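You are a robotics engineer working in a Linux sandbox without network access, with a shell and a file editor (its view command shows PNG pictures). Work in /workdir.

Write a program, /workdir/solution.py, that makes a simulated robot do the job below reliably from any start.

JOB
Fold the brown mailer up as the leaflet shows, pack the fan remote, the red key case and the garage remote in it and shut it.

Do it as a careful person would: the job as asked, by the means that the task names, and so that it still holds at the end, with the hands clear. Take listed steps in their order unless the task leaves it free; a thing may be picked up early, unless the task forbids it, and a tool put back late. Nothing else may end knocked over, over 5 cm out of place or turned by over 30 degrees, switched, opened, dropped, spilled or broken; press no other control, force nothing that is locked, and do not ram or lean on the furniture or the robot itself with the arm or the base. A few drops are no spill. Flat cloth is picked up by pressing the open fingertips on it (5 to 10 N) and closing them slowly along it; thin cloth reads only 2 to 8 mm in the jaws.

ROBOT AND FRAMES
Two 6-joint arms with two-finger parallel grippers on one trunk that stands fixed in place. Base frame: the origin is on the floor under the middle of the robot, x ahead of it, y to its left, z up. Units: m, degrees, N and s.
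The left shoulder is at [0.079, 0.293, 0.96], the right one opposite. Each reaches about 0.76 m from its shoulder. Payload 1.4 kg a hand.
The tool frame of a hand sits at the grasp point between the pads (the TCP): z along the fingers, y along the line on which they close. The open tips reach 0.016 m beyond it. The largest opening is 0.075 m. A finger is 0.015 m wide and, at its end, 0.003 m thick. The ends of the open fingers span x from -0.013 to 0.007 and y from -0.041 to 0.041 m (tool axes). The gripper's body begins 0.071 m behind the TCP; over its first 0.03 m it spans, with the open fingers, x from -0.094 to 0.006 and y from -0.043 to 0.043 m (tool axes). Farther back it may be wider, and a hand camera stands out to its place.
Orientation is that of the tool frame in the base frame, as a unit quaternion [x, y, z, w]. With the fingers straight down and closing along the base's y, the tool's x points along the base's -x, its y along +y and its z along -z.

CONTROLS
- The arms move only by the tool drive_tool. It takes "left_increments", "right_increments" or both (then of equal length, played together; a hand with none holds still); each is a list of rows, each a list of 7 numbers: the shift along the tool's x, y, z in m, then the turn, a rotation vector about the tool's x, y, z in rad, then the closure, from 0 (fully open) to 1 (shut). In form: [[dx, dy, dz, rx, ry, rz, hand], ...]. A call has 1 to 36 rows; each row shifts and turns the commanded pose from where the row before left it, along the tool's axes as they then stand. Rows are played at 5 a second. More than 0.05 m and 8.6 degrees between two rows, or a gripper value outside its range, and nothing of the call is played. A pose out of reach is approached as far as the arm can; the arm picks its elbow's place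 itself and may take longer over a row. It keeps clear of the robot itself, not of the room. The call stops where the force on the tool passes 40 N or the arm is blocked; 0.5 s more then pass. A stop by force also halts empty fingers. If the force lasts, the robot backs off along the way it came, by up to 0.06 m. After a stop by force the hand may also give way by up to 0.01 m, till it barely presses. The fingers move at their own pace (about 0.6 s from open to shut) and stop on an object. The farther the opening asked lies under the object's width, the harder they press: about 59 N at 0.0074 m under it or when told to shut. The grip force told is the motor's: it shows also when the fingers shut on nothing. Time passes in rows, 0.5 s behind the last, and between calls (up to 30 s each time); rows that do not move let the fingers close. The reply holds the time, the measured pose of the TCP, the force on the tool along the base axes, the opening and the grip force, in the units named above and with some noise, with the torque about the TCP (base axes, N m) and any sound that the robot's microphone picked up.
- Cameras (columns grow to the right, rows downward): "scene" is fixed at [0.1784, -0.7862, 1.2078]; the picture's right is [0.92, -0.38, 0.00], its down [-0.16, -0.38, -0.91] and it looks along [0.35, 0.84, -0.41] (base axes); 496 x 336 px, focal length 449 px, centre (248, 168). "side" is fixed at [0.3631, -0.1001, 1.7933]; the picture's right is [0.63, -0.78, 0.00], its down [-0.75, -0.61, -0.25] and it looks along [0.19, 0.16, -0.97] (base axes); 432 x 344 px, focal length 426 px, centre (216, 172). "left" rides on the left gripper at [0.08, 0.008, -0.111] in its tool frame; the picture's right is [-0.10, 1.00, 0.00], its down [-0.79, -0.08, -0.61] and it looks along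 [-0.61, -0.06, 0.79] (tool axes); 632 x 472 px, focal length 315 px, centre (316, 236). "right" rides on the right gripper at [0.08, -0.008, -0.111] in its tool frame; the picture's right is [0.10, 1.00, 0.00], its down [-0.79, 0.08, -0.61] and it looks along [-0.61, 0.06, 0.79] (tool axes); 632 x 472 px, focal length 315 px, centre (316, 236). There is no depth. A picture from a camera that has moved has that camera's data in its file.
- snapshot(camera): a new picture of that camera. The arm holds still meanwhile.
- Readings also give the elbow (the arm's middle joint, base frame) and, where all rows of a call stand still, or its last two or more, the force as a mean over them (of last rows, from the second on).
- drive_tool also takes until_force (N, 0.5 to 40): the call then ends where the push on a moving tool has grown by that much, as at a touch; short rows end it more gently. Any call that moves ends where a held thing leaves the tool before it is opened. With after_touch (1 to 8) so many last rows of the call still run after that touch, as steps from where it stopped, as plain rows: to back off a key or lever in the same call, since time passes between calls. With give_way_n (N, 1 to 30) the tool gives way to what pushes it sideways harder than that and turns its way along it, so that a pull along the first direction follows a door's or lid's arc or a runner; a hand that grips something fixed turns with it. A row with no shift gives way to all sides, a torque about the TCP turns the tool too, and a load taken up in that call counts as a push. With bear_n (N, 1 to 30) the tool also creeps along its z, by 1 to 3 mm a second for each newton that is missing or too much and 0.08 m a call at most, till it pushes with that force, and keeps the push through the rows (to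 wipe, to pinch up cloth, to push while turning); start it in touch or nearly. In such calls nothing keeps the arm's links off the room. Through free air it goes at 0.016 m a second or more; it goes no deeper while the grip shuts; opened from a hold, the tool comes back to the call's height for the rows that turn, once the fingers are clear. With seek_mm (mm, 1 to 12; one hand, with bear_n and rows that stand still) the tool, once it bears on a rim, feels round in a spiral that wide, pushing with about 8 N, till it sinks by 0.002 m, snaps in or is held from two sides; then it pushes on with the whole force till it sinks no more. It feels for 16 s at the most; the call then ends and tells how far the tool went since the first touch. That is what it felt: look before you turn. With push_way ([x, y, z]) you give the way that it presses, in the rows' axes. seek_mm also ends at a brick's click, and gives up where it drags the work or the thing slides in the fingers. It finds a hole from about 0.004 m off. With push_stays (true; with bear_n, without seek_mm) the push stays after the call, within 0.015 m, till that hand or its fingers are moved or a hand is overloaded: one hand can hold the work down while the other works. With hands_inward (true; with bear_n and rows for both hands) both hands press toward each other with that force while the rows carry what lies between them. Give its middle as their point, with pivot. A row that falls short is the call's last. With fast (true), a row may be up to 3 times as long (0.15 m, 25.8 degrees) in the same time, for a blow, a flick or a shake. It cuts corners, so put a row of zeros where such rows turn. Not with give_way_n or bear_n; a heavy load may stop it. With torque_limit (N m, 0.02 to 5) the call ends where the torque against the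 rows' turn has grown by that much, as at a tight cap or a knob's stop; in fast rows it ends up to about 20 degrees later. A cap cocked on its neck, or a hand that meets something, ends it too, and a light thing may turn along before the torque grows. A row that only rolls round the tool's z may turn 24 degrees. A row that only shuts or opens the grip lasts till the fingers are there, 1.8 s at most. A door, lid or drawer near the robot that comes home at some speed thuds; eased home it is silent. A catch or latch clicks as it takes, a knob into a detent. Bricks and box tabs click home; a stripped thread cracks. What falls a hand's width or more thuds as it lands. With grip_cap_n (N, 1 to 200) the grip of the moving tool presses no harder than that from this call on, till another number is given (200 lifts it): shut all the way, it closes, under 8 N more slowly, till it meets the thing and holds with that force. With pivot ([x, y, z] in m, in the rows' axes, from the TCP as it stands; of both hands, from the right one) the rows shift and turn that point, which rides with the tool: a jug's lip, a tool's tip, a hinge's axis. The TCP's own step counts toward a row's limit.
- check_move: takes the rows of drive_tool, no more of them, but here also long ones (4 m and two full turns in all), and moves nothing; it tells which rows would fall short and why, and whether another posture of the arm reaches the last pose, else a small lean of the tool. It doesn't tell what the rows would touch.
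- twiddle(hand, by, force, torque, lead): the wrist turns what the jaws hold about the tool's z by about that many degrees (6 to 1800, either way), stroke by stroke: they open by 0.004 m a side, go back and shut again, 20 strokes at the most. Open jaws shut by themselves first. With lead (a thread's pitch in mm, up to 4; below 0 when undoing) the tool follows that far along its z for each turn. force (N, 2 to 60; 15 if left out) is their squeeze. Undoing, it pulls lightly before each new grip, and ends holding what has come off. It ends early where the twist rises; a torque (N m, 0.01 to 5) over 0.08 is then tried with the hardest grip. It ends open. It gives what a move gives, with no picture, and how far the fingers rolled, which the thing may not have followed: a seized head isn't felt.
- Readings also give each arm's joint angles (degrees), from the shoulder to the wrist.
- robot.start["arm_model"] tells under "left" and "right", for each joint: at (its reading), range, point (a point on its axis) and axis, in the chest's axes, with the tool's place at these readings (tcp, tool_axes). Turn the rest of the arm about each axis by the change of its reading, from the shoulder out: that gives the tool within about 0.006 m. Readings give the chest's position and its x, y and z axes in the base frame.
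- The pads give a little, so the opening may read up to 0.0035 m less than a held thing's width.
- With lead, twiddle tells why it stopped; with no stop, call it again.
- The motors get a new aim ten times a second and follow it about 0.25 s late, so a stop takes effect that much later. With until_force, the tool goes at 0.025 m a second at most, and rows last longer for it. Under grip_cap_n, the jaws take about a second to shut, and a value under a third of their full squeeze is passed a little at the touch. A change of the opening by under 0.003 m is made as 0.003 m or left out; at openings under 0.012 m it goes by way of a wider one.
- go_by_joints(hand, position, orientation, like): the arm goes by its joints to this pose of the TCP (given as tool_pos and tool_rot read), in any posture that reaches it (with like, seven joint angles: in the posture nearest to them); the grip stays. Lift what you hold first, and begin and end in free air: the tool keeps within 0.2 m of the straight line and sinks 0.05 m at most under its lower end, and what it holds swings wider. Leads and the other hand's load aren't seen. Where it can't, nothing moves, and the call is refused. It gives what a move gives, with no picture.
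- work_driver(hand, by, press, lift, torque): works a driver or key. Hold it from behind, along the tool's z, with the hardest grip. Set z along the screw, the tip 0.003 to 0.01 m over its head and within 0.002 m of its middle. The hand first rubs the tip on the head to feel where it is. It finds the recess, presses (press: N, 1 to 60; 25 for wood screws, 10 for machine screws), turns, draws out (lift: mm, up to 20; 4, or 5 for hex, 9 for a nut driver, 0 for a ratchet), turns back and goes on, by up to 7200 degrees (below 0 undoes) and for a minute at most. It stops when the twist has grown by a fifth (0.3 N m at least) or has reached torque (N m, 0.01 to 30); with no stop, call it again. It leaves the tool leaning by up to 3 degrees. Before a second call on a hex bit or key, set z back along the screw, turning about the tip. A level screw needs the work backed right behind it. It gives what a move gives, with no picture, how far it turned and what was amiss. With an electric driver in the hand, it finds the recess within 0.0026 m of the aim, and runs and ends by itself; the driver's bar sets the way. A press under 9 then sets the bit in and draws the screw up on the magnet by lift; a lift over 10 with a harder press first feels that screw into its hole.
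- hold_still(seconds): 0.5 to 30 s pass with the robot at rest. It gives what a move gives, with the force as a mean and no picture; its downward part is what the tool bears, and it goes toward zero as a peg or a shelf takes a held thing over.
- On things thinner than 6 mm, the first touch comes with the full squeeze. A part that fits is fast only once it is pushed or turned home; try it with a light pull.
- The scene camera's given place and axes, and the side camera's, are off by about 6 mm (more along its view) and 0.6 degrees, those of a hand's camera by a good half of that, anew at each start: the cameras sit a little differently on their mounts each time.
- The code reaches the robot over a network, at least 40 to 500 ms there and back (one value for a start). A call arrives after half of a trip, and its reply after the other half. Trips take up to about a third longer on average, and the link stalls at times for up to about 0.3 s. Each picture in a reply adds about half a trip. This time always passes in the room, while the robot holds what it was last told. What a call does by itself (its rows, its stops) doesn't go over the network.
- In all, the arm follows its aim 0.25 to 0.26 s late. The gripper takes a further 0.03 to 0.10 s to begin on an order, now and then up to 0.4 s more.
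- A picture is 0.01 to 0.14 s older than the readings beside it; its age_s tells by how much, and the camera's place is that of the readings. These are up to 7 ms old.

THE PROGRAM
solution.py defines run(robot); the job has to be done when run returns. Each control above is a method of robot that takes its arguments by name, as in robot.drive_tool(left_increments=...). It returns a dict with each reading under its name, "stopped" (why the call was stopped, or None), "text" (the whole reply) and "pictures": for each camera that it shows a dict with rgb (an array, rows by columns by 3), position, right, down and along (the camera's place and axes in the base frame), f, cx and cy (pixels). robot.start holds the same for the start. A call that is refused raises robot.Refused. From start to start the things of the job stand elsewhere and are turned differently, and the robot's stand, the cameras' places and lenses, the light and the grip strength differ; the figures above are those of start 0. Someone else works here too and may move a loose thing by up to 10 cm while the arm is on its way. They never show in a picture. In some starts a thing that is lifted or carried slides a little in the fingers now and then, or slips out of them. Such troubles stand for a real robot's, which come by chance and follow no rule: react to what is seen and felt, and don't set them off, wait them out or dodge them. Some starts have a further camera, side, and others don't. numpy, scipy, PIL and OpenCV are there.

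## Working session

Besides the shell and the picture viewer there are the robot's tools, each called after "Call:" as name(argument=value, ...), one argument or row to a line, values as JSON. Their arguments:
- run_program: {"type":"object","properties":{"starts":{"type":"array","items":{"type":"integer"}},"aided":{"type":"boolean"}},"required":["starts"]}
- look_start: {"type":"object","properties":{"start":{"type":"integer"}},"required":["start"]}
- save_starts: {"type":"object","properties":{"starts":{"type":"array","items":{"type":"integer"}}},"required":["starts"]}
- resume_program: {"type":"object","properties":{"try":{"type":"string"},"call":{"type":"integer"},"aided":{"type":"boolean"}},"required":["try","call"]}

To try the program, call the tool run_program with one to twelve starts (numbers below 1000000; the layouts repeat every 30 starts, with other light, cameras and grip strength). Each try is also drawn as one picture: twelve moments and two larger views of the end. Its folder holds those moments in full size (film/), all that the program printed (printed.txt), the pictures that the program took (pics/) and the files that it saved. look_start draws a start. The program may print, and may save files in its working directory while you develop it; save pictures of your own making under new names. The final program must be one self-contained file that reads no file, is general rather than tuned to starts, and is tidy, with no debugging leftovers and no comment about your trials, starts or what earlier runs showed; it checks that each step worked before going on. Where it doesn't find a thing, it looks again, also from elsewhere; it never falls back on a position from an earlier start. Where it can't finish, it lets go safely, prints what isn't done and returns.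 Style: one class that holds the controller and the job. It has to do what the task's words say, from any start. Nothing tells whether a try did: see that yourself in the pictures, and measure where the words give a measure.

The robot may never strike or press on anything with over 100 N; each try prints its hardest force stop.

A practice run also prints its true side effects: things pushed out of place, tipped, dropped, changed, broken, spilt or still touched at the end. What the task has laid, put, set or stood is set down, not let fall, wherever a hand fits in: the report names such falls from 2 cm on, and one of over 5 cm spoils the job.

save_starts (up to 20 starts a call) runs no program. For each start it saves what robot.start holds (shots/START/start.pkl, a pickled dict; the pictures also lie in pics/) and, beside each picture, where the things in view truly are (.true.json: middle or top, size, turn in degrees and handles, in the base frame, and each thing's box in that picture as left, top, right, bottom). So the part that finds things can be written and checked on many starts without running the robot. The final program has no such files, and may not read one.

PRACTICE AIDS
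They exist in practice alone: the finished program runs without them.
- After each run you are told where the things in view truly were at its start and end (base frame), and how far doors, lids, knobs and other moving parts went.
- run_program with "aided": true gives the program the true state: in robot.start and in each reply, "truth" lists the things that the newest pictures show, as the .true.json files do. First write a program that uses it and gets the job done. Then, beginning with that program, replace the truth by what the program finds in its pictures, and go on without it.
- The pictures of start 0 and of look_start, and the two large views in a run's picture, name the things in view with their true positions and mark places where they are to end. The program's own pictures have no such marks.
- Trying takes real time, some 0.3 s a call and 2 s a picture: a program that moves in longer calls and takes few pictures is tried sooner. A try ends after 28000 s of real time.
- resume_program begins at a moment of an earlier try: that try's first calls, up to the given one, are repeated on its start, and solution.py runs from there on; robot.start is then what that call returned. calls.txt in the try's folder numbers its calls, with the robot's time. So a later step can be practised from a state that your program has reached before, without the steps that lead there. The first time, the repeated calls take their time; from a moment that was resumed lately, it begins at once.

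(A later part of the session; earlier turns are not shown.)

```bash
cd /workdir && sed -n 365,676p job.py
```

```text
        sprung = {('outer', side): 54, ('top', side): 40, ('inner', side): 72}
        return [home, {**home, 'front': 83, 'back': 83}, sprung]

    @staticmethod
    def held_by(side):
        """The creases that a side's tabs hold square."""
        return ['front', 'back'] + [(name, side) for name in ROLL + EARS]

    # ---- packing --------------------------------------------------------------------------------

    def slot(self, side, name):
        """Where across the mailer a thing goes, clear of the wings, and how high: beside the others or on them."""
        taken = FLOOR[0, (self.filled.mean(0) > 0.3) & (np.abs(FLOOR[0, :, 1]) < 52), 1]
        for y in side * np.array([49, -49, 0, 3, -3]):
            if np.abs(taken - y).min(initial=99) >= THINGS[name][1] / 2:
                return y, CARD
        return 0, CARD + 17

    def pack(self, name):
        """Carry a thing low to the mailer and set it down inside, clear of where the flap will come."""
        across = apply(inverse(self.box), self.things[name][:3, 3])[1]
        grip = next((grip for grip in self.grips(name, PACKING_TILTS) if grip[0] * across > 0), None)
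        if grip is None:
            return self.put_aside(name)
        side, pose, hand = grip
        self.pick(name, side, pose, hand)
        x, y, _ = self.where(side)
        way = [frame(position=(-5, side * 190, height)) for height in (26, 84)]
        if x > 0 and side * y < 190:
            way.insert(0, frame(self.box[:3, :3].T @ pose[:3, :3], (x, side * 190, 26)))
        self.carry(side, [self.way_to(self.box @ stop, hand, 0)[2] for stop in way])
        y, z = self.slot(side, name)
        lean = np.clip(y / 5, -10, 10)
        middle, back = (self.at((x, y - 3.5 * side, z + 5 + abs(lean) / 3), rx(lean) @ hand) for x in (1, 9))
        self.carry(side, [raised(middle, 84 - z)])
        self.settle(side)
        self.carry(side, [raised(middle, 30)], 12)
        self.set_down(side, back)
        self.things[name] = self.box @ frame(position=(9, y, z))

    def inside(self, pose):
        x, y, _ = apply(inverse(self.box), pose[:3, 3])
        return bool(abs(x) < 45 and abs(y) < 75)

    def look_inside(self):
        with suppress(RuntimeError):
            self.travel({RIGHT: self.at((-40, -5, 150), facing(0, 5), OPEN)})
        view = self.view(HAND[RIGHT])
        self.filled = contents(view, self.box)
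        self.park()
        return view

    def check_packed(self, name):
        """See whether the mailer's contents have grown and, if not, where on the table the thing is."""
        before, view = self.filled, self.look_inside()
        self.tell(f'inbox {name} {self.filled.sum()} ' + ''.join('.#'[int(v)] for v in self.filled.mean(0)[::4] > 0.3), name)
        if self.filled.sum() >= before.sum() + 1300:
            lane = np.median(FLOOR[self.filled & ~before][:, 1])
        else:
            try:
                self.locate(name)
            except RuntimeError:
                if not self.inside(self.things[name]):
                    raise
            if not self.inside(self.things[name]):
                return
            lane = apply(inverse(self.box), self.things[name][:3, 3])[1]
        self.packed[name] = resting_place(view, self.box, name, lane)
        self.tell(f'lies {self.packed[name]}')

    def blocks_lid(self, name):
        """Whether a packed thing lies where the flap or a wing will come."""
        (x, y, _), (length, width) = self.packed[name], THINGS[name]
        return x - length / 2 < -46 or abs(y) + width / 2 > 79

    def tidy(self, name):
        """Slide a packed thing with the fingertips toward the back wall and away from the side wall."""
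        start, hand = self.packed[name], facing(0, 32)
        end = np.array([7, np.clip(start[1], -50, 50), start[2]])
        side, force = LEFT if start[1] > 0 else RIGHT, 3 * (end - start) / np.linalg.norm(end - start) - 5 * UP
        self.travel({side: [self.at(start + height * UP, hand) for height in (110, 20)]}, grip_cap_n=200)
        self.settle(side)
        pushes = [(start, 0 * UP), (start, -5 * UP), (start, force), (end, force), (end, force), (end, 0 * UP)]
        self.move({side: [self.at(point, hand, 0, push) for point, push in pushes]}, step=5)
        self.withdraw(side, 110)

    # ---- shutting -------------------------------------------------------------------------------

    def bend_flap(self):
        """Grip the tuck flap and bend it as far as the wrist goes."""
        def aim(angle, width=0.0):
            move = folded({'back': 90, 'lid': lid - angle / 6, 'flap': angle})['flap'] @ inverse(LID_UPRIGHT)
            return self.at(apply(move, (59, -40, 207)), move[:3, :3] @ facing(90, 40), width, point=TIP)

        lid, first = self.angles['lid'], self.angles['flap']
        self.travel({RIGHT: backed(aim(first, 50), 70)})
        self.move({RIGHT: aim(first, 50)}, step=12)
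        self.settle(RIGHT)
        self.grip([RIGHT], 25, 1, 6, 'the flap')
        self.move({RIGHT: [aim(angle) for angle in np.linspace(first, 90, 12)]}, swing=5)
        self.wait(6)
        self.peek(f'bent {self.hands(RIGHT)}')
        if self.read_width(RIGHT) < 1:
            raise RuntimeError('the flap slipped out of the fingers')
        loose = aim(54, 30)
        self.move({RIGHT: [aim(70), aim(54), loose, loose, backed(loose, 60), raised(backed(loose, 70), 30)]}, swing=5)
        self.angles['flap'] = 48.0

    def crease_flap(self):
        """Pinch the bent flap toward the lid, well past square, since it springs back."""
        def aim(angle, force=0.0, off=0.0):
            pose = folded({'back': 90, 'flap': angle})['flap']
            tip = apply(pose, (272.5, -25, -1.5 - off))
            width = min(OPEN, 60 - tip[0] + np.interp(angle, [70, 110], [20, 0]))
            return self.at(tip, facing(90, 35), width, force * pose[:3, 2], 1)

        self.outcomes = [{'flap': 87}, {'flap': 45}]
        self.hold_wall(LEFT)
        self.travel({RIGHT: self.at((10, -170, 240), facing(90, 35), OPEN)}, grip_cap_n=200)
        if self.angles['flap'] < 35:
            self.bend_flap()
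        first = self.angles['flap']
        self.travel({RIGHT: raised(aim(first, 0, 12), 30)}, grip_cap_n=20)
        self.move({RIGHT: aim(first, 0, 12)})
        self.move({RIGHT: [aim(angle, 6.5 if angle > 85 else 4) for angle in np.linspace(first, 143, 10)]}, step=6)
        self.wait(6)
        self.peek(f'flap {self.read_width(RIGHT):.1f}')
        self.move({RIGHT: [aim(115, 1.5), aim(95), aim(85, 0, 8), raised(aim(85, 0, 8), 50)]})
        self.travel({RIGHT: self.at((0, -200, 230), facing(90, 35), OPEN)})
        self.let_go(LEFT)

    def bend_wing(self, side):
        """Grip a wing and turn it square, which spares the lid the push that a finger would give it."""
        def aim(angle, width=0.0):
            move = folded({'back': 90, 'lid': lid, ('wing', side): angle})['wing', side] @ inverse(LID_UPRIGHT)
            return self.at(apply(move, (59, side * 103, 125)), move[:3, :3] @ facing(-90 * side, 58), width, point=TIP)

        lid, first = self.angles['lid'], self.angles['wing', side]
        self.move({side: [backed(aim(first, 50), 70), aim(first, 50)]}, step=15)
        self.settle(side)
        self.grip([side], 25, 1, 6, 'the wing')
        self.move({side: [aim(angle) for angle in np.linspace(first, 103, 14)]}, swing=5)
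        self.wait(5)
        self.peek(f'bent {self.hands(side)}')
        self.move({side: [aim(80), aim(58), aim(58, 36), aim(58, 36), backed(aim(58, 36), 60)]}, swing=5)
        self.angles['wing', side] = 52.0

    def crease_wing(self, side):
        """Sweep a bent wing round with one finger and pinch it toward the lid."""
        def aim(angle, force=0.0, off=0.0):
            pose = folded({'back': 90, name: angle})[name]
            tip = apply(pose, (179, side * np.interp(angle, [60, 120], [122, 116]), -2.5 - off))
            width = min(60, 60 - tip[0] + np.interp(angle, [60, 110], [30, 0]))
            hand = facing(-90 * side, np.interp(angle, [0, 100], [56, 69]))
            return self.at(tip, hand, width, force * pose[:3, 2], -side)

        name, self.outcomes = ('wing', side), [{('wing', side): 89}, {('wing', side): 50}]
        self.hold_wall(-side)
        self.travel({side: self.at((10, side * 220, 200), facing(-90 * side, 50), 50)}, grip_cap_n=200)
        if self.angles[name] < 45:
            self.bend_wing(side)
        first = self.angles[name]
        self.move({side: [backed(aim(first, 0, 20), 40), aim(first, 0, 20)]}, grip_cap_n=20)
        self.move({side: [aim(angle, 2) for angle in np.linspace(first, 154, 12)]}, step=8)
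        self.wait(6)
        self.peek(f'wing {self.read_width(side):.1f}')
        self.move({side: [aim(125, 1), aim(105), aim(85, 0, 8), backed(aim(85, 0, 8), 70)]})
        self.let_go(-side)

    def back_up(self):
        """Stand the left hand's fingers behind the mailer, so that a push on its leaning lid cannot slide it away."""
        def aim(x, y, height):
            return self.at((x, y, height), facing(-90, 48), 40, finger=-1)

        self.travel({LEFT: [aim(40, 170, 150), aim(80, 110, 110)]})
        self.move({LEFT: [aim(80, -10, 42), aim(65, -10, 42)]}, step=12)

    def shut_lid(self):
        """Steer the lid down with the flap pinched to it till the flap is in, then press it home."""
        def inward(lid):
            return folded({'back': 90, 'lid': lid})['lid'][:3, 2]

        def steer(lid, push=0.0, flap=127.0, off=0.0, loose=0.0):
            poses, pitch = folded({'back': 90, 'lid': lid, 'flap': flap}), ry(-0.85 * max(0, lid - 25))
            tip = apply(poses['flap'], (np.interp(flap, [100, 127], [271, 268]), -10, -1.5 - off))
            width = (apply(poses['lid'], (200, 0, 0)) - tip) @ inward(lid) / (pitch[:, 0] @ inward(lid)) - 1.5
            seating = 0 if off else 6 if leaning else np.interp(lid, [12, 24, 40], [6, 4, 3])
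            force = push * inward(lid) - seating * poses['lid'][:3, 0]
            return self.at(tip, pitch @ facing(90, 35), width + loose - np.interp(lid, [24, 48], [0, 2]), force, 1)

        def press(lid, force):
            pose = folded({'back': 90, 'lid': lid})['lid']
            return self.at(apply(pose, (209, -10, 0)), facing(90, 35), 50, force * inward(lid), -1)

        self.outcomes = [{'lid': 89, 'flap': 90}, {'lid': 70, 'flap': 103}, {'lid': 54, 'flap': 75}]
        push, lid, first = 0.0, self.angles['lid'], self.angles['flap']
        tucked = lid > 62 and lid + first > 160
        leaning = lid > 25 and not tucked
        start = raised(press(lid, 0), 10) if tucked else steer(lid, 0, first, 12, 16)
        self.travel({RIGHT: [self.at((10, -170, 240), facing(90, 35), 50), raised(start, 40)]}, grip_cap_n=20)
        self.confirm()
        if leaning:
            self.back_up()
        self.move({RIGHT: start})
        if not tucked:
            pinch = [steer(lid, 0, flap, loose=max(0, 110 - flap) / 3) for flap in np.linspace(first, 127, 6)]
            self.move({RIGHT: pinch + pinch[-1:] * 2}, step=5)
            self.peek(f'pinched {self.hands(RIGHT)}')
            for goal in [goal for goal in (12, 24, 36, 48, 58, 66, 72, 72) if goal > lid]:
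                arc = [steer(angle, push + (angle - lid) / 30) for angle in np.linspace(lid, goal, 4)[1:]]
                self.move({RIGHT: arc}, step=7)
                push, lid = push + (goal - lid) / 30 + 0.8 * self.lag(RIGHT, inward(goal))[1], goal
                self.peek(f'lid {goal} push {push:.1f} w {self.read_width(RIGHT):.1f}', 50 < goal < 70)
            self.move({RIGHT: press(73, push)}, step=7)
        home = press(90, min(20, 12 + 4 * self.attempt))
        self.move({RIGHT: [press(angle, push + 1) for angle in (80, 85, 90)] + [home] * 3}, step=5)
        self.wait(6)
        self.peek(f'pressed {self.hands(RIGHT)}')
        self.withdraw(RIGHT)

    # ---- the job --------------------------------------------------------------------------------

    def next_step(self):
        """The first step that is not done yet, with its arguments; None when all are."""
        angles = self.angles
        if angles['lid'] > 30 and self.tries['shut_lid',]:
            return ('shut_lid',) if angles['lid'] < 84 else None
        flat, formed = angles['back'] < 8 and not self.tries['lift_back',], ('outer', LEFT) in self.locked
        if angles['front'] > 36:
            self.site = frame(position=np.maximum(self.site[:3, 3], (self.handy + 4, -99, 0)))
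        distance, turned = offset_between(self.site, self.box)
        astray = distance > (8 if flat else 28) or abs(turned) > (2.5 if flat else 7)
        astray = astray or abs(self.box[0, 3] - self.site[0, 3]) > 17 or self.box[0, 3] < self.brink
        if astray or not formed:
            for name in self.in_the_way():
                return 'put_aside', name
        if astray:
            return ('drag',) if angles['front'] < 36 else ('shift',)
        if angles['back'] < 36:
            return ('lift_back',) if angles['back'] < 17 else ('raise_back',)
        if angles['front'] < 36:
            return ('lift_front',) if angles['front'] < 14 else ('raise_front',)
        for side in SIDES:
            if min(angles[ear, side] for ear in EARS) < 78 and angles['outer', side] < 30:
                return 'fold_ears', side
        lying = [side for side in (RIGHT, LEFT) if angles['outer', side] < 33]
        for side in lying:
            if sum(angles[name, side] for name in ROLL) < 10:
                return 'lift_side', side
        if lying:
            return 'raise_side', lying[0]
        for side in (RIGHT, LEFT):
            if ('outer', side) not in self.locked or side not in self.seated:
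                return 'seat_wall' if angles['outer', side] > 80 else 'roll_side', side
        for name in THINGS:
            if name not in self.packed:
                return 'pack', name
            if self.blocks_lid(name) and self.tries['tidy', name] < 2:
                return 'tidy', name
        for side in SIDES:
            if angles['wing', side] < 80:
                return 'crease_wing', side
        if angles['flap'] < 78:
            return ('crease_flap',)
        return ('shut_lid',)

    def take_step(self, step, *arguments):
        """Do a step, clear the view and see what came of it."""
        before, clicks, self.outcomes = dict(self.angles), self.clicks, []
        try:
            getattr(self, step)(*arguments)
        except RuntimeError as trouble:
            print(f'{step}: {trouble}')
            self.retreat()
        self.park()
        self.angles = before
        self.review(*self.outcomes, {name: before[name] for outcome in self.outcomes for name in outcome})
        self.park()
        firm = self.clicks > clicks or step == 'seat_wall' and self.attempt > 1
        if step in ('roll_side', 'seat_wall') and firm and self.angles['outer', arguments[0]] > 80:
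            self.locked.update(self.held_by(*arguments))
            self.angles.update(dict.fromkeys(self.locked, 90.0))
        if step == 'put_aside':
            self.locate(*arguments)
        if step == 'pack':
            self.check_packed(*arguments)
        if step == 'tidy':
            name, = arguments
            self.packed[name] = resting_place(self.look_inside(), self.box, name, self.packed[name][1])
            self.tell(f'lies {self.packed[name]}')

    def work(self):
        """Take steps until none is left; a step that did not work comes up again."""
        while step := self.next_step():
            self.attempt = self.tries[step]
            self.tries[step] += 1
            if self.attempt == {'drag': 24, 'shift': 24, 'shut_lid': 5}.get(step[0], 12):
                raise RuntimeError(f'{step[0]} did not succeed')
            self.take_step(*step)

    def perform(self):
        try:
            self.survey()
            self.choose_site()
            self.work()
            print(f'The mailer is folded, packed and shut, after {self.tries.total()} steps.')
        except (RuntimeError, self.robot.Refused) as trouble:
            self.retreat()
            self.park()
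            left = ['folding the mailer'] * (('outer', LEFT) not in self.locked)
            left += [f'packing the {name}' for name in THINGS if name not in self.packed] + ['shutting the lid']
            print(f'Stopped, since {trouble}. Not done: {", ".join(left)}.')
```

```bash
cd /workdir && cat prep.py
```

```text
from see import *

WORKPLACE = frame(position=(390, 0, TABLE))
# Where the left hand goes to look, in the workplace's frame: x, y, z, heading, tilt, lean. The right one mirrors it.
OVERVIEW = (-131, 122, 186, -26, 37, 0)
VIEWPOINTS = [OVERVIEW, (-70, 230, 170, -45, 10, 0), (-110, 160, 190, -30, 45, 35), (-110, 110, 130, 30, 25, -35),
              (-110, 230, 75, 30, -15, -35), (30, 160, 75, -30, -15, 0), (-40, 180, 75, -115, -15, 35),
              (110, 110, 75, -115, 25, 0), (-40, 160, 75, -90, 45, -35), (-40, 230, 75, -90, 45, 35),
              (110, 230, 75, -60, 45, 35)]
LOOKOUTS = [(-50, 250, 190, 0, 0, 0), (20, 170, 190, 35, 0, 0), (-20, 380, 170, -30, 10, 0)]
# How far an arm may be off: its joints' zeros, its camera's place and axes, its foot's place and lean.
ARM_SPREAD = np.array([2.3] * 6 + [3.0] * 3 + [0.35] * 3 + [15.0] * 3 + [1.0] * 2)
# How a hand may stand on a thing that it takes: its tilt, and its skew and lean.
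PACKING_TILTS = (30, 37, 27)
ALL_TILTS = (30, 20, 40, 10, 48, 0, -10)
SLANTS = ((0, 0), (0, 10), (0, -10), (12, 10), (-12, -10), (12, -10), (-12, 10))


def footprint(pose, outlines):
    """The cells of the table's grid that these outlines cover."""
    cells = np.zeros(GRID.shape[:2], np.uint8)
    for outline in outlines:
        corners = apply(pose, np.c_[outline, np.zeros(len(outline))])
        cv2.fillPoly(cells, [np.rint((corners - GRID[0, 0])[:, 1::-1] / CELL).astype(np.int32)], 1)
    return cells > 0


def oblong(x0, x1, y0, y1):
    return [(x0, y0), (x1, y0), (x1, y1), (x0, y1)]


def clearance(cells):
    return CELL * cv2.distanceTransform(cells.astype(np.uint8), cv2.DIST_L2, 5)


def hull(cells):
    corners = cv2.convexHull(cv2.findNonZero(cells.astype(np.uint8)))
    return cv2.fillConvexPoly(np.zeros(cells.shape, np.uint8), corners, 1) > 0


def shows_table(view, points):
    tint = pixels(colours(view, 'mailer'), project(view, apply(inverse(view.pose), points)))
    return (tint[..., 1] > 0.6) & (tint[..., 2] > -0.5)


def large_patches(cells):
    cells = cv2.morphologyEx(cells.astype(np.uint8), cv2.MORPH_OPEN, np.ones((4, 4)))
    _, parts, sizes, _ = cv2.connectedComponentsWithStats(cells)
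    return (cells > 0) & (sizes[parts, cv2.CC_STAT_AREA] > 600)


class Prep(Eyes):
    # ---- getting to know the arms and the table -------------------------------------------------

    def go_to_look(self, x, y, z, heading, tilt, lean):
        hands = {side: rz(side * heading) @ rx(side * lean) @ facing(0, tilt) for side in SIDES}
        with suppress(RuntimeError):
            self.travel({side: aim_in(WORKPLACE, (x, side * y, z), hands[side], OPEN, point=TIP) for side in SIDES})

    def sight(self, view, radius):
        """Where a camera truly is, by how it sees the flat blank, and that pose's covariance; None if it does not."""
        images, flat = [colours(view, 'mailer')], panel_poses(self.box, {})
        seeming = sweep_for_mailer([view], images, self.box, {}, (radius, range(-8, 9, 2), 9))
        start = self.box @ inverse(seeming) @ view.pose
        spread = [10, 10, 15, 1, 1, 1] if view.joints is None else [30, 30, 30, 5, 5, 5]
        x, covariance, found = fit(BLANK, [view], images, lambda x: [inverse(start @ nudge(x)) @ flat], spread,
                                   (28, 20, 14, 9, 6, 5, 5))
        self.tell(f'sight {found:.0f} {x}')
        return (start @ nudge(x), covariance) if found > 45 else None

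    def fit_arm(self, side, sightings):
        """Set an arm's errors so that they explain where its camera was."""
        foot = frame(position=self.chain[side]['points'][0])
        noise = np.diag([1.2] * 3 + [0.25] * 3) ** 2
        weights = [np.linalg.inv(np.linalg.cholesky(2 * covariance + noise)) for _, _, covariance in sightings]

        def misses(x):
            errors = x * ARM_SPREAD
            self.offset[side], self.lens[HAND[side]] = np.radians(errors[:6]), nudge(errors[6:12])
            self.mount[side] = foot @ nudge(np.r_[errors[12:], 0]) @ inverse(foot)
            gaps = [inverse(pose) @ self.true_pose(side, joints) @ self.holder[side] @ self.lens[HAND[side]]
                    for joints, pose, _ in sightings]
            return np.concatenate([x] + [weight @ np.r_[gap[:3, 3], np.degrees(rotvec(gap[:3, :3]))]
                                         for weight, gap in zip(weights, gaps)])

        result = misses(least_squares(misses, np.zeros(len(ARM_SPREAD)), loss='soft_l1', f_scale=2.0).x)
        self.aim[side] = self.aim[side]._replace(pose=self.true_pose(side, self.joints[side]))
        return np.sqrt(np.mean(result[len(ARM_SPREAD):] ** 2))

    def calibrate(self):
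        """Find the blank and correct all cameras and both arms on it. Returns the pictures, or None if it failed."""
        self.go_to_look(*VIEWPOINTS[0])
        views = [self.view(camera) for camera in self.fixed]
        self.box = self.find('mailer', views[-1:], frame(position=(430, 0, TABLE)), 280)[0]
        for camera, view in zip(self.fixed, views):
            sighting = self.sight(view, 45)
            if sighting is None:
                return None
            self.lens[camera] = self.lens[camera] @ inverse(view.pose) @ sighting[0]
        sightings, misfit, views = {side: [] for side in SIDES}, {}, []
        for index, viewpoint in enumerate(VIEWPOINTS):
            if index:
                self.go_to_look(*viewpoint)
            for side in SIDES:
                view = self.view(HAND[side])
                sighting = self.sight(view, 54 if len(sightings[side]) < 3 else 27)
                if sighting is not None:
                    views.append(view._replace(pose=sighting[0]))
                    sightings[side].append((view.joints, *sighting))
                    misfit[side] = self.fit_arm(side, sightings[side])
        self.tell(f'misfit {misfit}')
        return views if all(len(sightings[side]) >= 7 and misfit[side] < 1.6 for side in SIDES) else None

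    def survey(self):
        """Calibrate, map the table and find the things."""
        for camera, picture in self.robot.start['pictures'].items():
            self.balance(camera, picture['rgb'])
        for _ in range(3):
            earlier = self.calibrate()
            self.go_to_look(*LOOKOUTS[0])
            views = [self.view(camera) for camera in self.lens]
            if earlier and offset_between(self.box, self.find('mailer', views, self.box, 120)[0])[0] < 3:
                break
        else:
            raise RuntimeError('the mailer could not be made out')
        earlier += [self.view(camera, self.robot.start['pictures'][camera]) for camera in self.fixed]
        top, underside = (np.array([shows_table(view, GRID - depth * UP) for view in views + earlier])
                          for depth in (0, 20))
        votes = top.sum(0)
        self.bare = large_patches(votes >= 3)
        self.table = hull(self.bare)
        # The table's front face has its colour too, so that only the underside tells where the top ends.
        self.board = hull(large_patches((top & underside).sum(0) >= 3))
        bulky = clearance(self.table & ~large_patches(votes > 0) & ~self.covered(self.box, [])) >= 35
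        self.open_table = (clearance(self.table) > 10) & (clearance(~bulky) > 45)
        for name in THINGS:
            self.seek(name, views + earlier[-len(self.fixed):])
        self.bare |= self.table & (clearance(~self.covered(self.box, THINGS)) < 16)
        self.open_table &= self.bare | large_patches(votes > 0)

    def seek(self, name, views=()):
        """Search the whole table for a thing, from one lookout after another."""
        views = list(views)
        for index, lookout in enumerate(LOOKOUTS):
            if index or not views:
                self.go_to_look(*lookout)
                views += [self.view(camera) for camera in self.lens]
            pose, found = self.find(name, views, frame(position=(480, 0, TABLE)), 500)
            self.tell(f'seek {name} {pose[:2, 3]} {found:.0f}')
            if found > (13 * len(views), 9.5 * len(views), 25)[index]:
                self.things[name] = pose
                return
        raise RuntimeError(f'the {name} was not found')

    def review(self, *guesses):
        """Look at the mailer with all cameras; if it is not near its last place, search for it from the lookouts."""
        box, angles = self.box, self.angles
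        for lookout in (OVERVIEW, *LOOKOUTS):
            self.go_to_look(*lookout)
            if self.look(*guesses, sweep=NEARBY if lookout == OVERVIEW else ANYWHERE) > 120:
                return
            self.box, self.angles = box, angles
        raise RuntimeError('the mailer was lost from sight')

    def under(self, name):
        """The cells under a thing."""
        length, width = THINGS[name]
        return footprint(self.things[name], [oblong(-length / 2, length / 2, -width / 2, width / 2)])

    def covered(self, box, names):
        """The cells under the mailer, were it at `box`, and under these things."""
        cells = np.zeros(GRID.shape[:2], bool)
        for pose, (_, _, _, outline) in zip(panel_poses(box, self.angles), PANELS.values()):
            cells |= footprint(pose, [outline])
        for name in names:
            cells |= self.under(name)
        return cells

    # ---- moving the things ----------------------------------------------------------------------

    def mailer_rim(self):
        return placed(panel_poses(self.box, self.angles), BLANK.panel, BLANK.points)

    def grips(self, name, tilts, slants=((0, 0),)):
        """The ways to take a thing that are within reach, the plainest first: side, thing's pose, hand's axes."""
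        pose, obstacle = self.things[name], self.mailer_rim()
        near = LEFT if pose[1, 3] > self.box[1, 3] else RIGHT
        for skew, lean in slants:
            for side in (near, -near):
                ends = sorted((pose, pose @ frame(rz(180))), key=lambda end: abs(heading_of(end) + 25 * side))
                for end in ends:
                    for tilt in tilts:
                        hand = rz(skew) @ rx(lean) @ facing(0, tilt)
                        if self.within_reach(side, self.way_to(end, hand), obstacle):
                            yield side, end, hand

    @staticmethod
    def way_to(pose, hand, width=68.0):
        """The aims by which a hand comes to a thing at this pose."""
        grip = aim_in(pose, (0, 0, 5 + 14 * abs(hand[2, 1])), hand, width)
        return [raised(backed(grip, 30), 35), backed(grip, 30), grip]

    def locate(self, name):
        """Look for a thing where it was last, and then everywhere."""
        last = frame(self.things[name][:3, :3], (*self.things[name][:2, 3], TABLE))
        pose, found = self.find(name, self.views_of(last[:3, 3]), last, 120)
        if found < 22:
            return self.seek(name)
        self.things[name] = pose
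        self.tell(f'locate {name} {pose[:2, 3]} {found:.0f}', name)

    def pick(self, name, side, pose, hand):
        """Go to a thing, look whether it still lies there, and lift it a little."""
        way = self.way_to(pose, hand)
        self.travel({side: [raised(way[0], 45), way[0]]}, grip_cap_n=200)
        self.things[name], found = self.find(name, [self.view(HAND[side])], pose, 27)
        distance, angle = offset_between(pose, self.things[name])
        angle = (angle + 90) % 180 - 90
        self.tell(f'hover {name} {found:.0f} {distance:.1f} {angle:.1f}', name)
        if found < 11 or distance > 20 or abs(angle) > 14:
            raise RuntimeError(f'the {name} is not where it was')
        way = self.way_to(frame(pose[:3, :3] @ rz(angle), self.things[name][:3, 3]), hand)
        self.move({side: way[1:]}, step=12)
        self.settle(side)
        self.grip([side], 25, THINGS[name][1] - 6, THINGS[name][1] + 6, f'the {name}')
        self.taken_from[side] = self.aim[side]
        self.carry(side, [raised(self.aim[side], 26)], 12)

    def carry(self, side, aims, step=25.0):
        """Move what a hand holds, as long as it holds it."""
        for aim in aims:
            self.move({side: aim}, step)
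            if self.read_width(side) < 30:
                self.taken_from.pop(side)
                raise RuntimeError('a thing slipped out of the fingers')

    def set_down(self, side, aim):
        """Lower what the hand holds to the aim, let go and back off."""
        self.carry(side, [raised(aim, 18)], 12)
        self.settle(side)
        opened = aim._replace(width=self.read_width(side) + 5.5)
        self.move({side: [aim, aim._replace(force=-3 * UP)]}, step=5)
        self.move({side: [opened] * 3})
        self.taken_from.pop(side)
        self.move({side: [backed(opened, 25), raised(backed(opened, 40), 70)]}, step=10)

    def spots(self, name, side, blocked):
        """Free places for a thing that suit this hand, the handiest first."""
        foot = self.chain[side]['points'][0]
        others = self.covered(self.box, set(self.things) - {name})
        room = clearance((clearance(self.bare) > 8) & ~blocked & (clearance(~others) > 15))
        places = GRID[::2, ::2][room[::2, ::2] > 28]
        reach, way = (np.linalg.norm((places - point)[:, :2], axis=1) for point in (foot, self.things[name][:3, 3]))
        near_edge = np.maximum(0, 75 - on_map(clearance(self.table), places))
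        outlying = np.maximum(0, np.abs(places[:, 1]) - 330)
        costs = np.abs(reach - 420) + 0.4 * way + 3 * near_edge + 1.5 * outlying
        for place in places[np.argsort(costs)]:
            outward = np.degrees(np.arctan2(*(place - foot)[1::-1]))
            for swing in (0, 30, -30):
                pose = frame(rz(outward + swing), place)
                if on_map(room, apply(pose, [(-26, 0, 0), (26, 0, 0)])).min() > 28:
                    yield pose
                    break

    def put_aside(self, name):
        """Move a thing to a free place, if possible one from which it can be packed."""
        blocked = self.room_needed() < 14
        for side, pose, hand in islice(self.grips(name, ALL_TILTS, SLANTS), 6):
            spots = [spot for spot in islice(self.spots(name, side, blocked), 0, 240, 6)
                     if self.within_reach(side, self.way_to(spot, hand))]
            if spots:
                break
        else:
            return self.draw_near(name)
        packing = facing(0, PACKING_TILTS[0])
        spot = next((spot for spot in spots if self.within_reach(side, self.way_to(spot, packing))), spots[0])
        self.tell(f'aside {name} {HAND[side]} {pose[:2, 3]} {heading_of(pose):.0f} -> {spot[:2, 3]} {heading_of(spot):.0f}')
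        self.pick(name, side, pose, hand)
        aim = self.way_to(spot, hand, 0)[2]
        self.carry(side, [raised(aim, 26)])
        self.set_down(side, aim)
        self.things[name] = spot

    def fingertips(self, side, point, force=(0, 0, 0)):
        """The aim that puts a hand's shut fingertips on a point, coming from its shoulder."""
        reach = point - self.chain[side]['points'][0]
        tilt = np.interp(np.linalg.norm(reach[:2]), [200, 300, 400, 620, 700], [-10, 15, 15, 42, 52])
        return aim_in(np.eye(4), point, facing(np.degrees(np.arctan2(reach[1], reach[0])), tilt), 0, force)

    def hover_over(self, strokes):
        self.travel({side: [raised(self.fingertips(side, points[0]), height) for height in (90, 20)]
                     for side, points in strokes.items()}, grip_cap_n=200)

    def slide_along(self, strokes):
        """Press each hand's fingertips on its first point and slide what lies there through the other points."""
        paths = {}
        for side, points in strokes.items():
            pushes = [(points[0], 0 * UP), (points[0], -7 * UP)]
                force = 4.5 * (b - a) / max(4, np.linalg.norm(b - a)) - 7 * UP
                pushes += [(a + 0.1 * (b - a), force), (b, force)]
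            pushes += [pushes[-1], (points[-1], 0 * UP), (points[-1] + 50 * UP, 0 * UP)]
            paths[side] = [self.fingertips(side, *push) for push in pushes]
        self.move(paths, step=9)

    def draw_near(self, name):
        """Slide a thing that no grip reaches over free table toward where its nearer arm works best."""
        pose = self.things[name]
        side, place = LEFT if pose[1, 3] > 0 else RIGHT, pose[:3, 3]
        room = clearance(self.bare & ~self.covered(self.box, set(self.things) - {name}))

        def merit(way):
            reach = np.linalg.norm((place + way - self.chain[side]['points'][0])[:2])
            return np.minimum(on_map(room, place + np.outer((0.4, 0.7, 1), way)), 50).sum() - abs(reach - 420)

        way = max((rz(angle) @ (80, 0, 0) for angle in range(0, 360, 15)), key=merit)
        start = apply(pose, (14 * np.sign(way @ pose[:3, 0]), 0, 14))
        self.hover_over({side: [start]})
        self.slide_along({side: [start, start + way]})
        self.things[name] = frame(position=way) @ pose

    def park(self):
        """Bring both hands up and out of the way."""
        ways = {side: [raised(self.aim[side], max(0, 130 - self.where(side)[2])),
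                       aim_in(WORKPLACE, (-60, side * 230, 170), facing(-45 * side, 10), OPEN)] for side in SIDES}
        with suppress(RuntimeError):
            self.travel(ways, grip_cap_n=200)

    def retreat(self):
        """After a mishap: put back what a hand carries, let go of the card and back off."""
        for side in SIDES:
            self.take_over(side)
            with suppress(RuntimeError):
                if side in self.taken_from:
                    here, back = self.aim[side]._replace(width=0), self.taken_from[side]
                    lifted, over_mailer = here.pose[2, 3] - back.pose[2, 3], np.abs(self.where(side)[:2]).max() < 130
                    height = max(lifted, 85 if over_mailer else 26)
                    self.carry(side, [raised(here, height - lifted), raised(back, height)])
                    self.set_down(side, back)
            with suppress(RuntimeError):
                opened = self.aim[side]._replace(width=min(OPEN, self.read_width(side) + 16))
                self.move({side: [opened] * 3 + [backed(opened, 35 * (self.where(side)[2] < 100))]}, step=12)

    # ---- bringing the blank to where the hands can fold it --------------------------------------

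    def choose_site(self):
        """Square in front of the robot: the floor on the table, the lid clear of what stands behind it.

        The front wall's edge lies well on the table or well beyond it, so that a finger can get at it.
        Nearer to the robot than the brink, a press on the mailer's front would tip it off the table.
        """
        feet = {side: self.chain[side]['points'][0] for side in SIDES}
        ahead, aside, _ = np.mean([apply(self.mount[side], foot) - foot for side, foot in feet.items()], 0)
        self.handy, y = 406 + 0.7 * ahead, aside - 15
        strip, x = np.abs(GRID[0, :, 1] - y) < 70, GRID[:, 0, 0]
        edge = x[self.board[:, strip].all(1).argmax()] - 2 * CELL
        far = x[((self.bare[:, strip].mean(1) < 0.7) & (x > 600)).argmax()]

        def cost(middle):
            overhang, crowding = max(0, edge + 71 - middle), max(0, middle + 288 - far)
            return abs(middle - self.handy) + 9 * overhang + 3 * crowding + 2 * max(0, 24 - abs(middle - 120 - edge))

        best = min(self.handy + np.arange(-20, 22, 2), key=cost)
        self.tell(f'edge {edge} far {far} best {best:.0f} handy {self.handy:.0f}')
        self.site, self.brink = frame(position=(best, y, TABLE)), min(edge + 63, best - 9)

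    def room_needed(self):
        """Each cell's distance from where the mailer will pass on the way to its site and the fingers will work."""
        angle = heading_of(self.box)
        way = [frame(rz(angle), position) for position in np.linspace(self.box[:3, 3], self.site[:3, 3], 12)]
        way += [self.site @ frame(rz(turned)) for turned in np.linspace(angle, 0, 25)]
        fingers = [oblong(-55, 35, -280, 280), oblong(70, 175, -230, 0), oblong(-175, 0, -140, 0)]
        if ('outer', LEFT) in self.locked:
            fingers = [oblong(-120, 110, -150, 150)]
        return clearance(~np.any([footprint(self.site, fingers)] + [self.covered(box, []) for box in way], 0))

    def in_the_way(self):
        room = self.room_needed()
        return [name for name in THINGS if name not in self.packed and room[self.under(name)].min(initial=99) < 9]

    def drag(self):
        """Press two fingertips on the blank, slide it to its site and turn it as far as one stroke goes."""
        turned = np.clip(-1.2 * heading_of(self.box), -50, 50)
        middle = apply(self.box, (25, 0, 0))
        stops = [self.box, frame(self.box[:3, :3], self.site[:3, 3])]
        stops += [stops[1] @ frame(rz(angle)) for angle in np.linspace(0, turned, 2 + int(abs(turned) / 10))[1:]]
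        strokes = {}
        for side in SIDES:
            spot = apply(inverse(self.box), middle + rz(-turned / 2) @ (0, side * 125, 2))
            if self.angles['back'] > 8:
                spot = np.array([10, side * 135, 2])
            strokes[side] = [apply(stop, spot) for stop in stops]
        self.hover_over(strokes)
        self.confirm()
        self.slide_along(strokes)
        self.box = stops[1] @ frame(rz(0.6 * turned))
```

```bash
cd /workdir && diff <(sed -n '/def crease_flap/,/def bend_wing/p' old/c15b/solution_run102.py) <(sed -n '/def crease_flap/,/def bend_wing/p' job.py); sed -n '/def shut_lid/,/def next_step/p' old/c15b/solution_run102.py; cat dev_lid.py; cat rig.py; cat tr.sh
```

```text
17c17
<         self.move({RIGHT: [aim(angle, 4) for angle in np.linspace(first, 143, 10)]}, step=6)
---
>         self.move({RIGHT: [aim(angle, 6.5 if angle > 85 else 4) for angle in np.linspace(first, 143, 10)]}, step=6)
18a19
>         self.peek(f'flap {self.read_width(RIGHT):.1f}')
    def shut_lid(self):
        """Steer the lid down with the flap pinched to it till the flap is in, then press it home."""
        def inward(lid):
            return folded({'back': 90, 'lid': lid})['lid'][:3, 2]

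        def steer(lid, push=0.0, flap=121.0, off=0.0, loose=0.0):
            poses, pitch = folded({'back': 90, 'lid': lid, 'flap': flap}), ry(-0.55 * lid)
            tip = apply(poses['flap'], (264.5, -10, -1.5 - off))
            width = (apply(poses['lid'], (200, 0, 0)) - tip) @ inward(lid) / (pitch[:, 0] @ inward(lid)) - 1.5
            force = push * inward(lid) - (not off) * poses['lid'][:3, 0]
            return self.at(tip, pitch @ facing(90, 35), width + loose, force, 1)

        def press(lid, force):
            pose = folded({'back': 90, 'lid': lid})['lid']
            return self.at(apply(pose, (216, -10, 0)), facing(90, 35), 50, force * inward(lid), -1)

        self.outcomes = [{'lid': 89, 'flap': 90}, {'lid': 70, 'flap': 103}, {'lid': 54, 'flap': 75}]
        push, lid = 0.0, self.angles['lid']
        tucked = lid > 62 and lid + self.angles['flap'] > 160
        start = raised(press(lid, 0), 10) if tucked else steer(lid, 0, self.angles['flap'], 12, 16)
        self.travel({RIGHT: [self.at((10, -170, 240), facing(90, 35), 50), raised(start, 40)]}, grip_cap_n=20)
        self.confirm()
        self.move({RIGHT: start})
        if not tucked:
            self.move({RIGHT: steer(lid)}, step=5)
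            for goal in [goal for goal in (12, 24, 36, 48, 58, 66, 72, 72) if goal > lid]:
                self.move({RIGHT: [steer(angle, push + (angle - lid) / 30) for angle in np.linspace(lid, goal, 4)[1:]]}, step=7)
                push, lid = push + (goal - lid) / 30 + 0.8 * self.lag(RIGHT, inward(goal))[1], goal
            self.move({RIGHT: press(73, push)}, step=7)
        self.move({RIGHT: [press(angle, push + 1) for angle in (80, 85, 90)] + [press(90, min(20, 12 + 4 * self.attempt))] * 3}, step=5)
        self.wait(6)
        self.withdraw(RIGHT)

    # ---- the job --------------------------------------------------------------------------------

    def next_step(self):
import sys; sys.path.insert(0,'/workdir')
from rig import *
def job(d):
    d.always=('lid','flap');d.peeks=('scene','side');d.attempt=0
    d.take_step('shut_lid')
def run(robot):
    t=robot.start['t']
    for f in glob.glob('/workdir/runs/10[36]_start*/trace.txt'):
        for l in open(f):
            w=l.split()
            if l[:2]=='==' and w[2]=='shut_lid' and abs(float(w[6])-t)<1.0 and any(k in f for k in WHICH): return trial(robot,job,resume=(f.split('/')[3],w[1]))
WHICH=('106_start26','103_start23','106_start23')
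"development harness v3: the real perception runs; truth (aided) is only printed"
import pickle,json,glob,os,sys,time,traceback
from bench import NAMES,short,showang,spheres,hand_points,panel_gap,Fake
from job import *
np.set_printoptions(precision=1,suppress=True,linewidth=170)
class Link:
    def __init__(s,robot,n=0):
        s.r=robot;s.n=n;s.start=robot.start;s.Refused=getattr(robot,'Refused',RuntimeError);s.log=[];s.truth={t['name']:t for t in robot.start.get('truth') or []};s.tag='';s.t=0;s.fresh={}
    def __getattr__(s,k):
        f=getattr(s.r,k)
        def g(**a):
            s.n+=1;r=f(**a);s.t=r.get('t',s.t)
            if k=='snapshot':
                tr={t['name']:t for t in r.get('truth') or []};s.truth.update(tr);s.fresh.update(tr);c=a['camera']
                s.log.append(dict(tag=s.tag,cam=c,pic={k:v for k,v in r['pictures'][c].items() if k!='rgb'},truth=r.get('truth'),call=s.n))
            elif k=='drive_tool': s.fresh={}
            if r.get('stopped'): print('  STOP',s.n,r['stopped'][:130])
            for l in r.get('text','').split('\n'):
                if 'sound' in l or 'heard' in l or 'out of reach' in l: print('  !',s.n,l[:170])
            return r
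        return g
class Rig:
    hush=False;peeks=1;until=None;dry=False;gauge=None;worst={};quiet=()
    def true_of(s,name):
        t=s.robot.truth.get('brown mailer' if name=='mailer' else name)
        return t and frame(rz(t['yaw']+90),[1000*t['centre'][0],1000*t['centre'][1],TABLE])
    def tell(s,text,name=None):
        if text.split()[0] in s.quiet: return
        if name and not s.dry and s.true_of(name) is not None:
            if s.gauge is None: s.gauge=s.box@inverse(s.true_of('mailer'))
            T=s.gauge@s.true_of(name);P=s.box if name=='mailer' else s.things[name];a=heading_of(inverse(T)@P)
            text+=f' | err {P[:2,3]-T[:2,3]} {(a+90)%180-90:.1f}'
        print(f'  {s.robot.n}',text)
    def view(s,camera,picture=None):
        if s.dry: return None
        v=super().view(camera,picture)
        if picture is None: s.robot.log[-1]['pose']=v.pose
        return v
    def look(s,*guesses,**kw):
        if s.dry:
            if guesses: s.angles.update(guesses[0])
            return 999
        before=dict(box=s.box,angles=dict(s.angles),locked=set(s.locked),guesses=guesses);first=len(s.robot.log);q=super().look(*guesses,**kw)
        s.robot.log[-1]['look']=dict(before,first=first,after=(s.box,dict(s.angles)),gauge=s.gauge)
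        a={NAMES[k[13:]]:t['now'] for k,t in s.robot.fresh.items() if 'now' in t and k[13:] in NAMES};named={k for g in guesses for k in g}
        txt=' '.join(f"{'*'*(k in named)}{short(k)}{a[k]:.0f}"+(f'({s.angles[k]-a[k]:+.0f})' if abs(s.angles[k]-a[k])>3 else '') for k in PANELS if k in a and (k in named or abs(s.angles[k]-a[k])>5 or (abs(a[k])>3 and k not in s.locked)))
        txt+=''.join(f' ~{short(k)}{s.angles[k]:.0f}' for k in PANELS if k in named and k not in a)
        if not s.hush or offset_between(before['box'],s.box)[0]>3.5: s.tell('?'*s.hush+f'[{first}] t{s.robot.t:.0f} q{q:.0f} {s.box[:2,3].round()} {heading_of(s.box):.0f} {txt if a else showang(s.angles)}','mailer')
        return q
    def peek(s,text,look=True):
        if s.dry or not look or not s.peeks: return s.tell('. '+text)
        first=len(s.robot.log)
        for c in (s.fixed[-s.peeks:] if isinstance(s.peeks,int) else s.peeks): s.robot.snapshot(camera=c)
        a={NAMES[k[13:]]:t['now'] for k,t in s.robot.fresh.items() if 'now' in t and k[13:] in NAMES};T=s.true_of('mailer')
        d='' if T is None or s.gauge is None else f"d{(inverse(s.box)@s.gauge@T)[:2,3].round()} {heading_of(inverse(s.box)@s.gauge@T):.0f} tilt {s.robot.truth['brown mailer']['tilt']}"
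        s.tell(f". [{first}] {text}: {showang({k:v for k,v in a.items() if abs(v-s.angles[k])>4 and k not in s.always})} {' '.join(f'{short(k)}{a[k]:.1f}' for k in s.always if k in a)} {d}")
    fine=0;always=();fines={}
    def move(s,paths,step=25.0,swing=6.5,**kw):
        if not s.fine or len(paths)>1 or (s.fine<0 and not any(isinstance(p,list) and len(p)>8 for p in paths.values())): return super().move(paths,step,swing,**kw)
        (h,aims),=paths.items();aims=aims if isinstance(aims,list) else [aims];same=all(a is aims[0] for a in aims);n=len(aims) if same else 1 if len(aims)<6 else abs(s.fine)
        for i in range(0,len(aims),n):
            super().move({h:aims[i:i+n]},step,swing,**kw);s.peek(s.hands(h))
    def hands(s,h):
        R=s.box[:3,:3].T;e=lambda h:(R@(apply(s.true_pose(h),TIP)-apply(s.aim[h].pose,TIP))).round()
        return f"{HAND[h][0]} tip{s.where(h,TIP).round()} e{e(h)} r{np.degrees(R@rotvec(s.true_pose(h)[:3,:3]@s.aim[h].pose[:3,:3].T)).round()} F{(R@s.reading[HAND[h]+'_force']).round()} w{s.read_width(h):.1f} g{s.reading[HAND[h]+'_grasp_force']:.0f} other{e(-h)}".replace('. ',' ').replace('.]',']').replace('  ',' ')
    def confirm(s):
        s.hush=True
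        try: super().confirm()
        finally: s.hush=False
    def take_step(s,*step):
        s.mark(f"{sum(s.tries.values()):02d}",step);s.fine=s.fines.get(step[0],0);super().take_step(*step)
        if s.until and s.until(s,step): raise SystemExit
    def latch(s,*a):
        super().latch(*a);s.clicks+=bool(s.dry)
    def check_packed(s,name):
        s.packed.update({name:np.array([-9,49*(1-len(s.packed)),18])}) if s.dry else super().check_packed(name)
    def locate(s,name):
        if not s.dry: super().locate(name)
    def find(s,name,views,pose,*a):
        return (pose,99) if s.dry else super().find(name,views,pose,*a)
    def views_of(s,p): return [] if s.dry else super().views_of(p)
    def mark(s,tag,step=''):
        print('==',tag,*step,'call',s.robot.n,'t',s.robot.t,f'real {time.time()-s.began:.0f}');s.robot.tag=tag
        if not s.dry: pickle.dump(dict({k:v for k,v in s.__dict__.items() if k not in('robot','began','quiet','until','peeks','fine','fines','always')},reading={k:v for k,v in s.reading.items() if k!='pictures'},calls=s.robot.n),open(f'mark_{tag}.pkl','wb'))
    def low(s,key,v,what):
        if key not in s.worst or v<s.worst[key][0]: s.worst={**s.worst,key:(v,what)}
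    def note_miss(s,h,q,miss,lean):
        if lean: s.low('STOOD',-lean,HAND[h])
        if miss>2: s.low('UNREACH',-miss,(HAND[h],np.degrees(q).round()))
        lim=s.chain[h]['range'];m=np.degrees(np.minimum(q-lim[:,0],lim[:,1]-q))
        if m.min()<-1: s.low('LIMIT',m.min(),(HAND[h],int(m.argmin())))
    def note_step(s,goals):
        s.goals={**getattr(s,'goals',s.joints),**goals}
        S={h:spheres(s,h,s.goals[h],s.aim[h].width) for h in SIDES};(p,r,n),(p2,r2,n2)=S[1],S[-1]
        D=np.linalg.norm(p[:,None]-p2,axis=2)-r[:,None]-r2;i,j=np.unravel_index(D.argmin(),D.shape)
        if D.min()<12: s.low('HANDS',D.min(),(n[i],n2[j]))
        for h,(p,r,n) in S.items():
            d=np.linalg.norm(np.maximum(np.abs(p-[-40,0,827.5])-[200,433,27.5],0),axis=1)-r
            if d.min()<12: s.low('PLATFORM',d.min(),(HAND[h],n[d.argmin()]))
            if s.dry:
                P,N=hand_points(h,s.aim[h].width);P=apply(inverse(s.box)@s.aim[h].pose,P);z=np.where([k[0]=='f' for k in N],99,P[:,2])
                if z.min()<10: s.low('TABLE',z.min(),(HAND[h],N[z.argmin()]))
                if s.dry=='touch':
                    for k,d in panel_gap(P,s.angles).items():
                        if d.min()<3: s.low(f'touch {HAND[h][0]} '+('floor' if k=='floor' else short(k)),d.min(),N[d.argmin()])
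    def drive(s,rows,**kw):
        if s.worst: print('  WARN',s.robot.n+1,'; '.join(f'{k} {v[0]:.0f} {v[1]}' for k,v in s.worst.items()));s.worst={}
        return super().drive(rows,**kw)
    def save(s):
        if not s.dry: pickle.dump(s.robot.log,open('log.pkl','wb'))
def make(Job,robot,resume=None,dry=False):
    B=type('B',(Rig,Job),{})
    if resume:
        run,tag=resume;st=pickle.load(open(glob.glob(f'/workdir/runs/{run}*/mark_{tag}.pkl')[0],'rb'));b=B.__new__(B);n=st.pop('calls');b.__dict__.update(st);b.robot=Link(robot,n)
        if dry: robot.T={h:b.command[h].copy() for h in SIDES}
    else: b=B(Link(robot))
    b.dry=dry;b.began=time.time()
    if dry: b.grip=lambda sides,*a:b.move({h:b.aim[h]._replace(width=0) for h in sides});b.settle=lambda *a,**k:None;b.true_pose=lambda h,j=None:b.aim[h].pose;b.read_width=lambda h:{'pick':41,'carry':41,'set_down':41,'hold_wall':10,'brace':2.5,'retreat':24,'pinch_up':58,'latch':13,'squeeze':13}.get(sys._getframe(1).f_code.co_name,2.5)
    return b
def trial(robot,job,resume=None,**settings):
    "runs job(d) with all prints going to trace.txt"
    out=sys.stdout;sys.stdout=open('trace.txt','w',buffering=1);d=make(Job,robot,resume);d.quiet=('sight','grip');d.__dict__.update(settings);end='ok'
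    try: job(d)
    except SystemExit: end='until'
    except Exception as e: traceback.print_exc(limit=-1 if isinstance(e,RuntimeError) else -5,file=sys.stdout);end=repr(e)
    finally: d.mark('end');d.save();sys.stdout=out
    print(end,' '.join(f"{k[0]}{''.join(str(a)[:3] for a in k[1:])}:{v}" for k,v in d.tries.items() if v>1),'| last',list(d.tries)[-1:])
def whole(d):
    d.survey();d.choose_site();d.tell('box','mailer')
    for n in THINGS: d.tell(n,n)
    d.work()
sed 's/  */ /g; s/tilt 0//; s/| err.*//; s/other\[[^]]*\]//; s/ r\[[^]]*\]//; s/ \. / /' runs/$1_start*/trace.txt | cut -c1-${2:-130}
```

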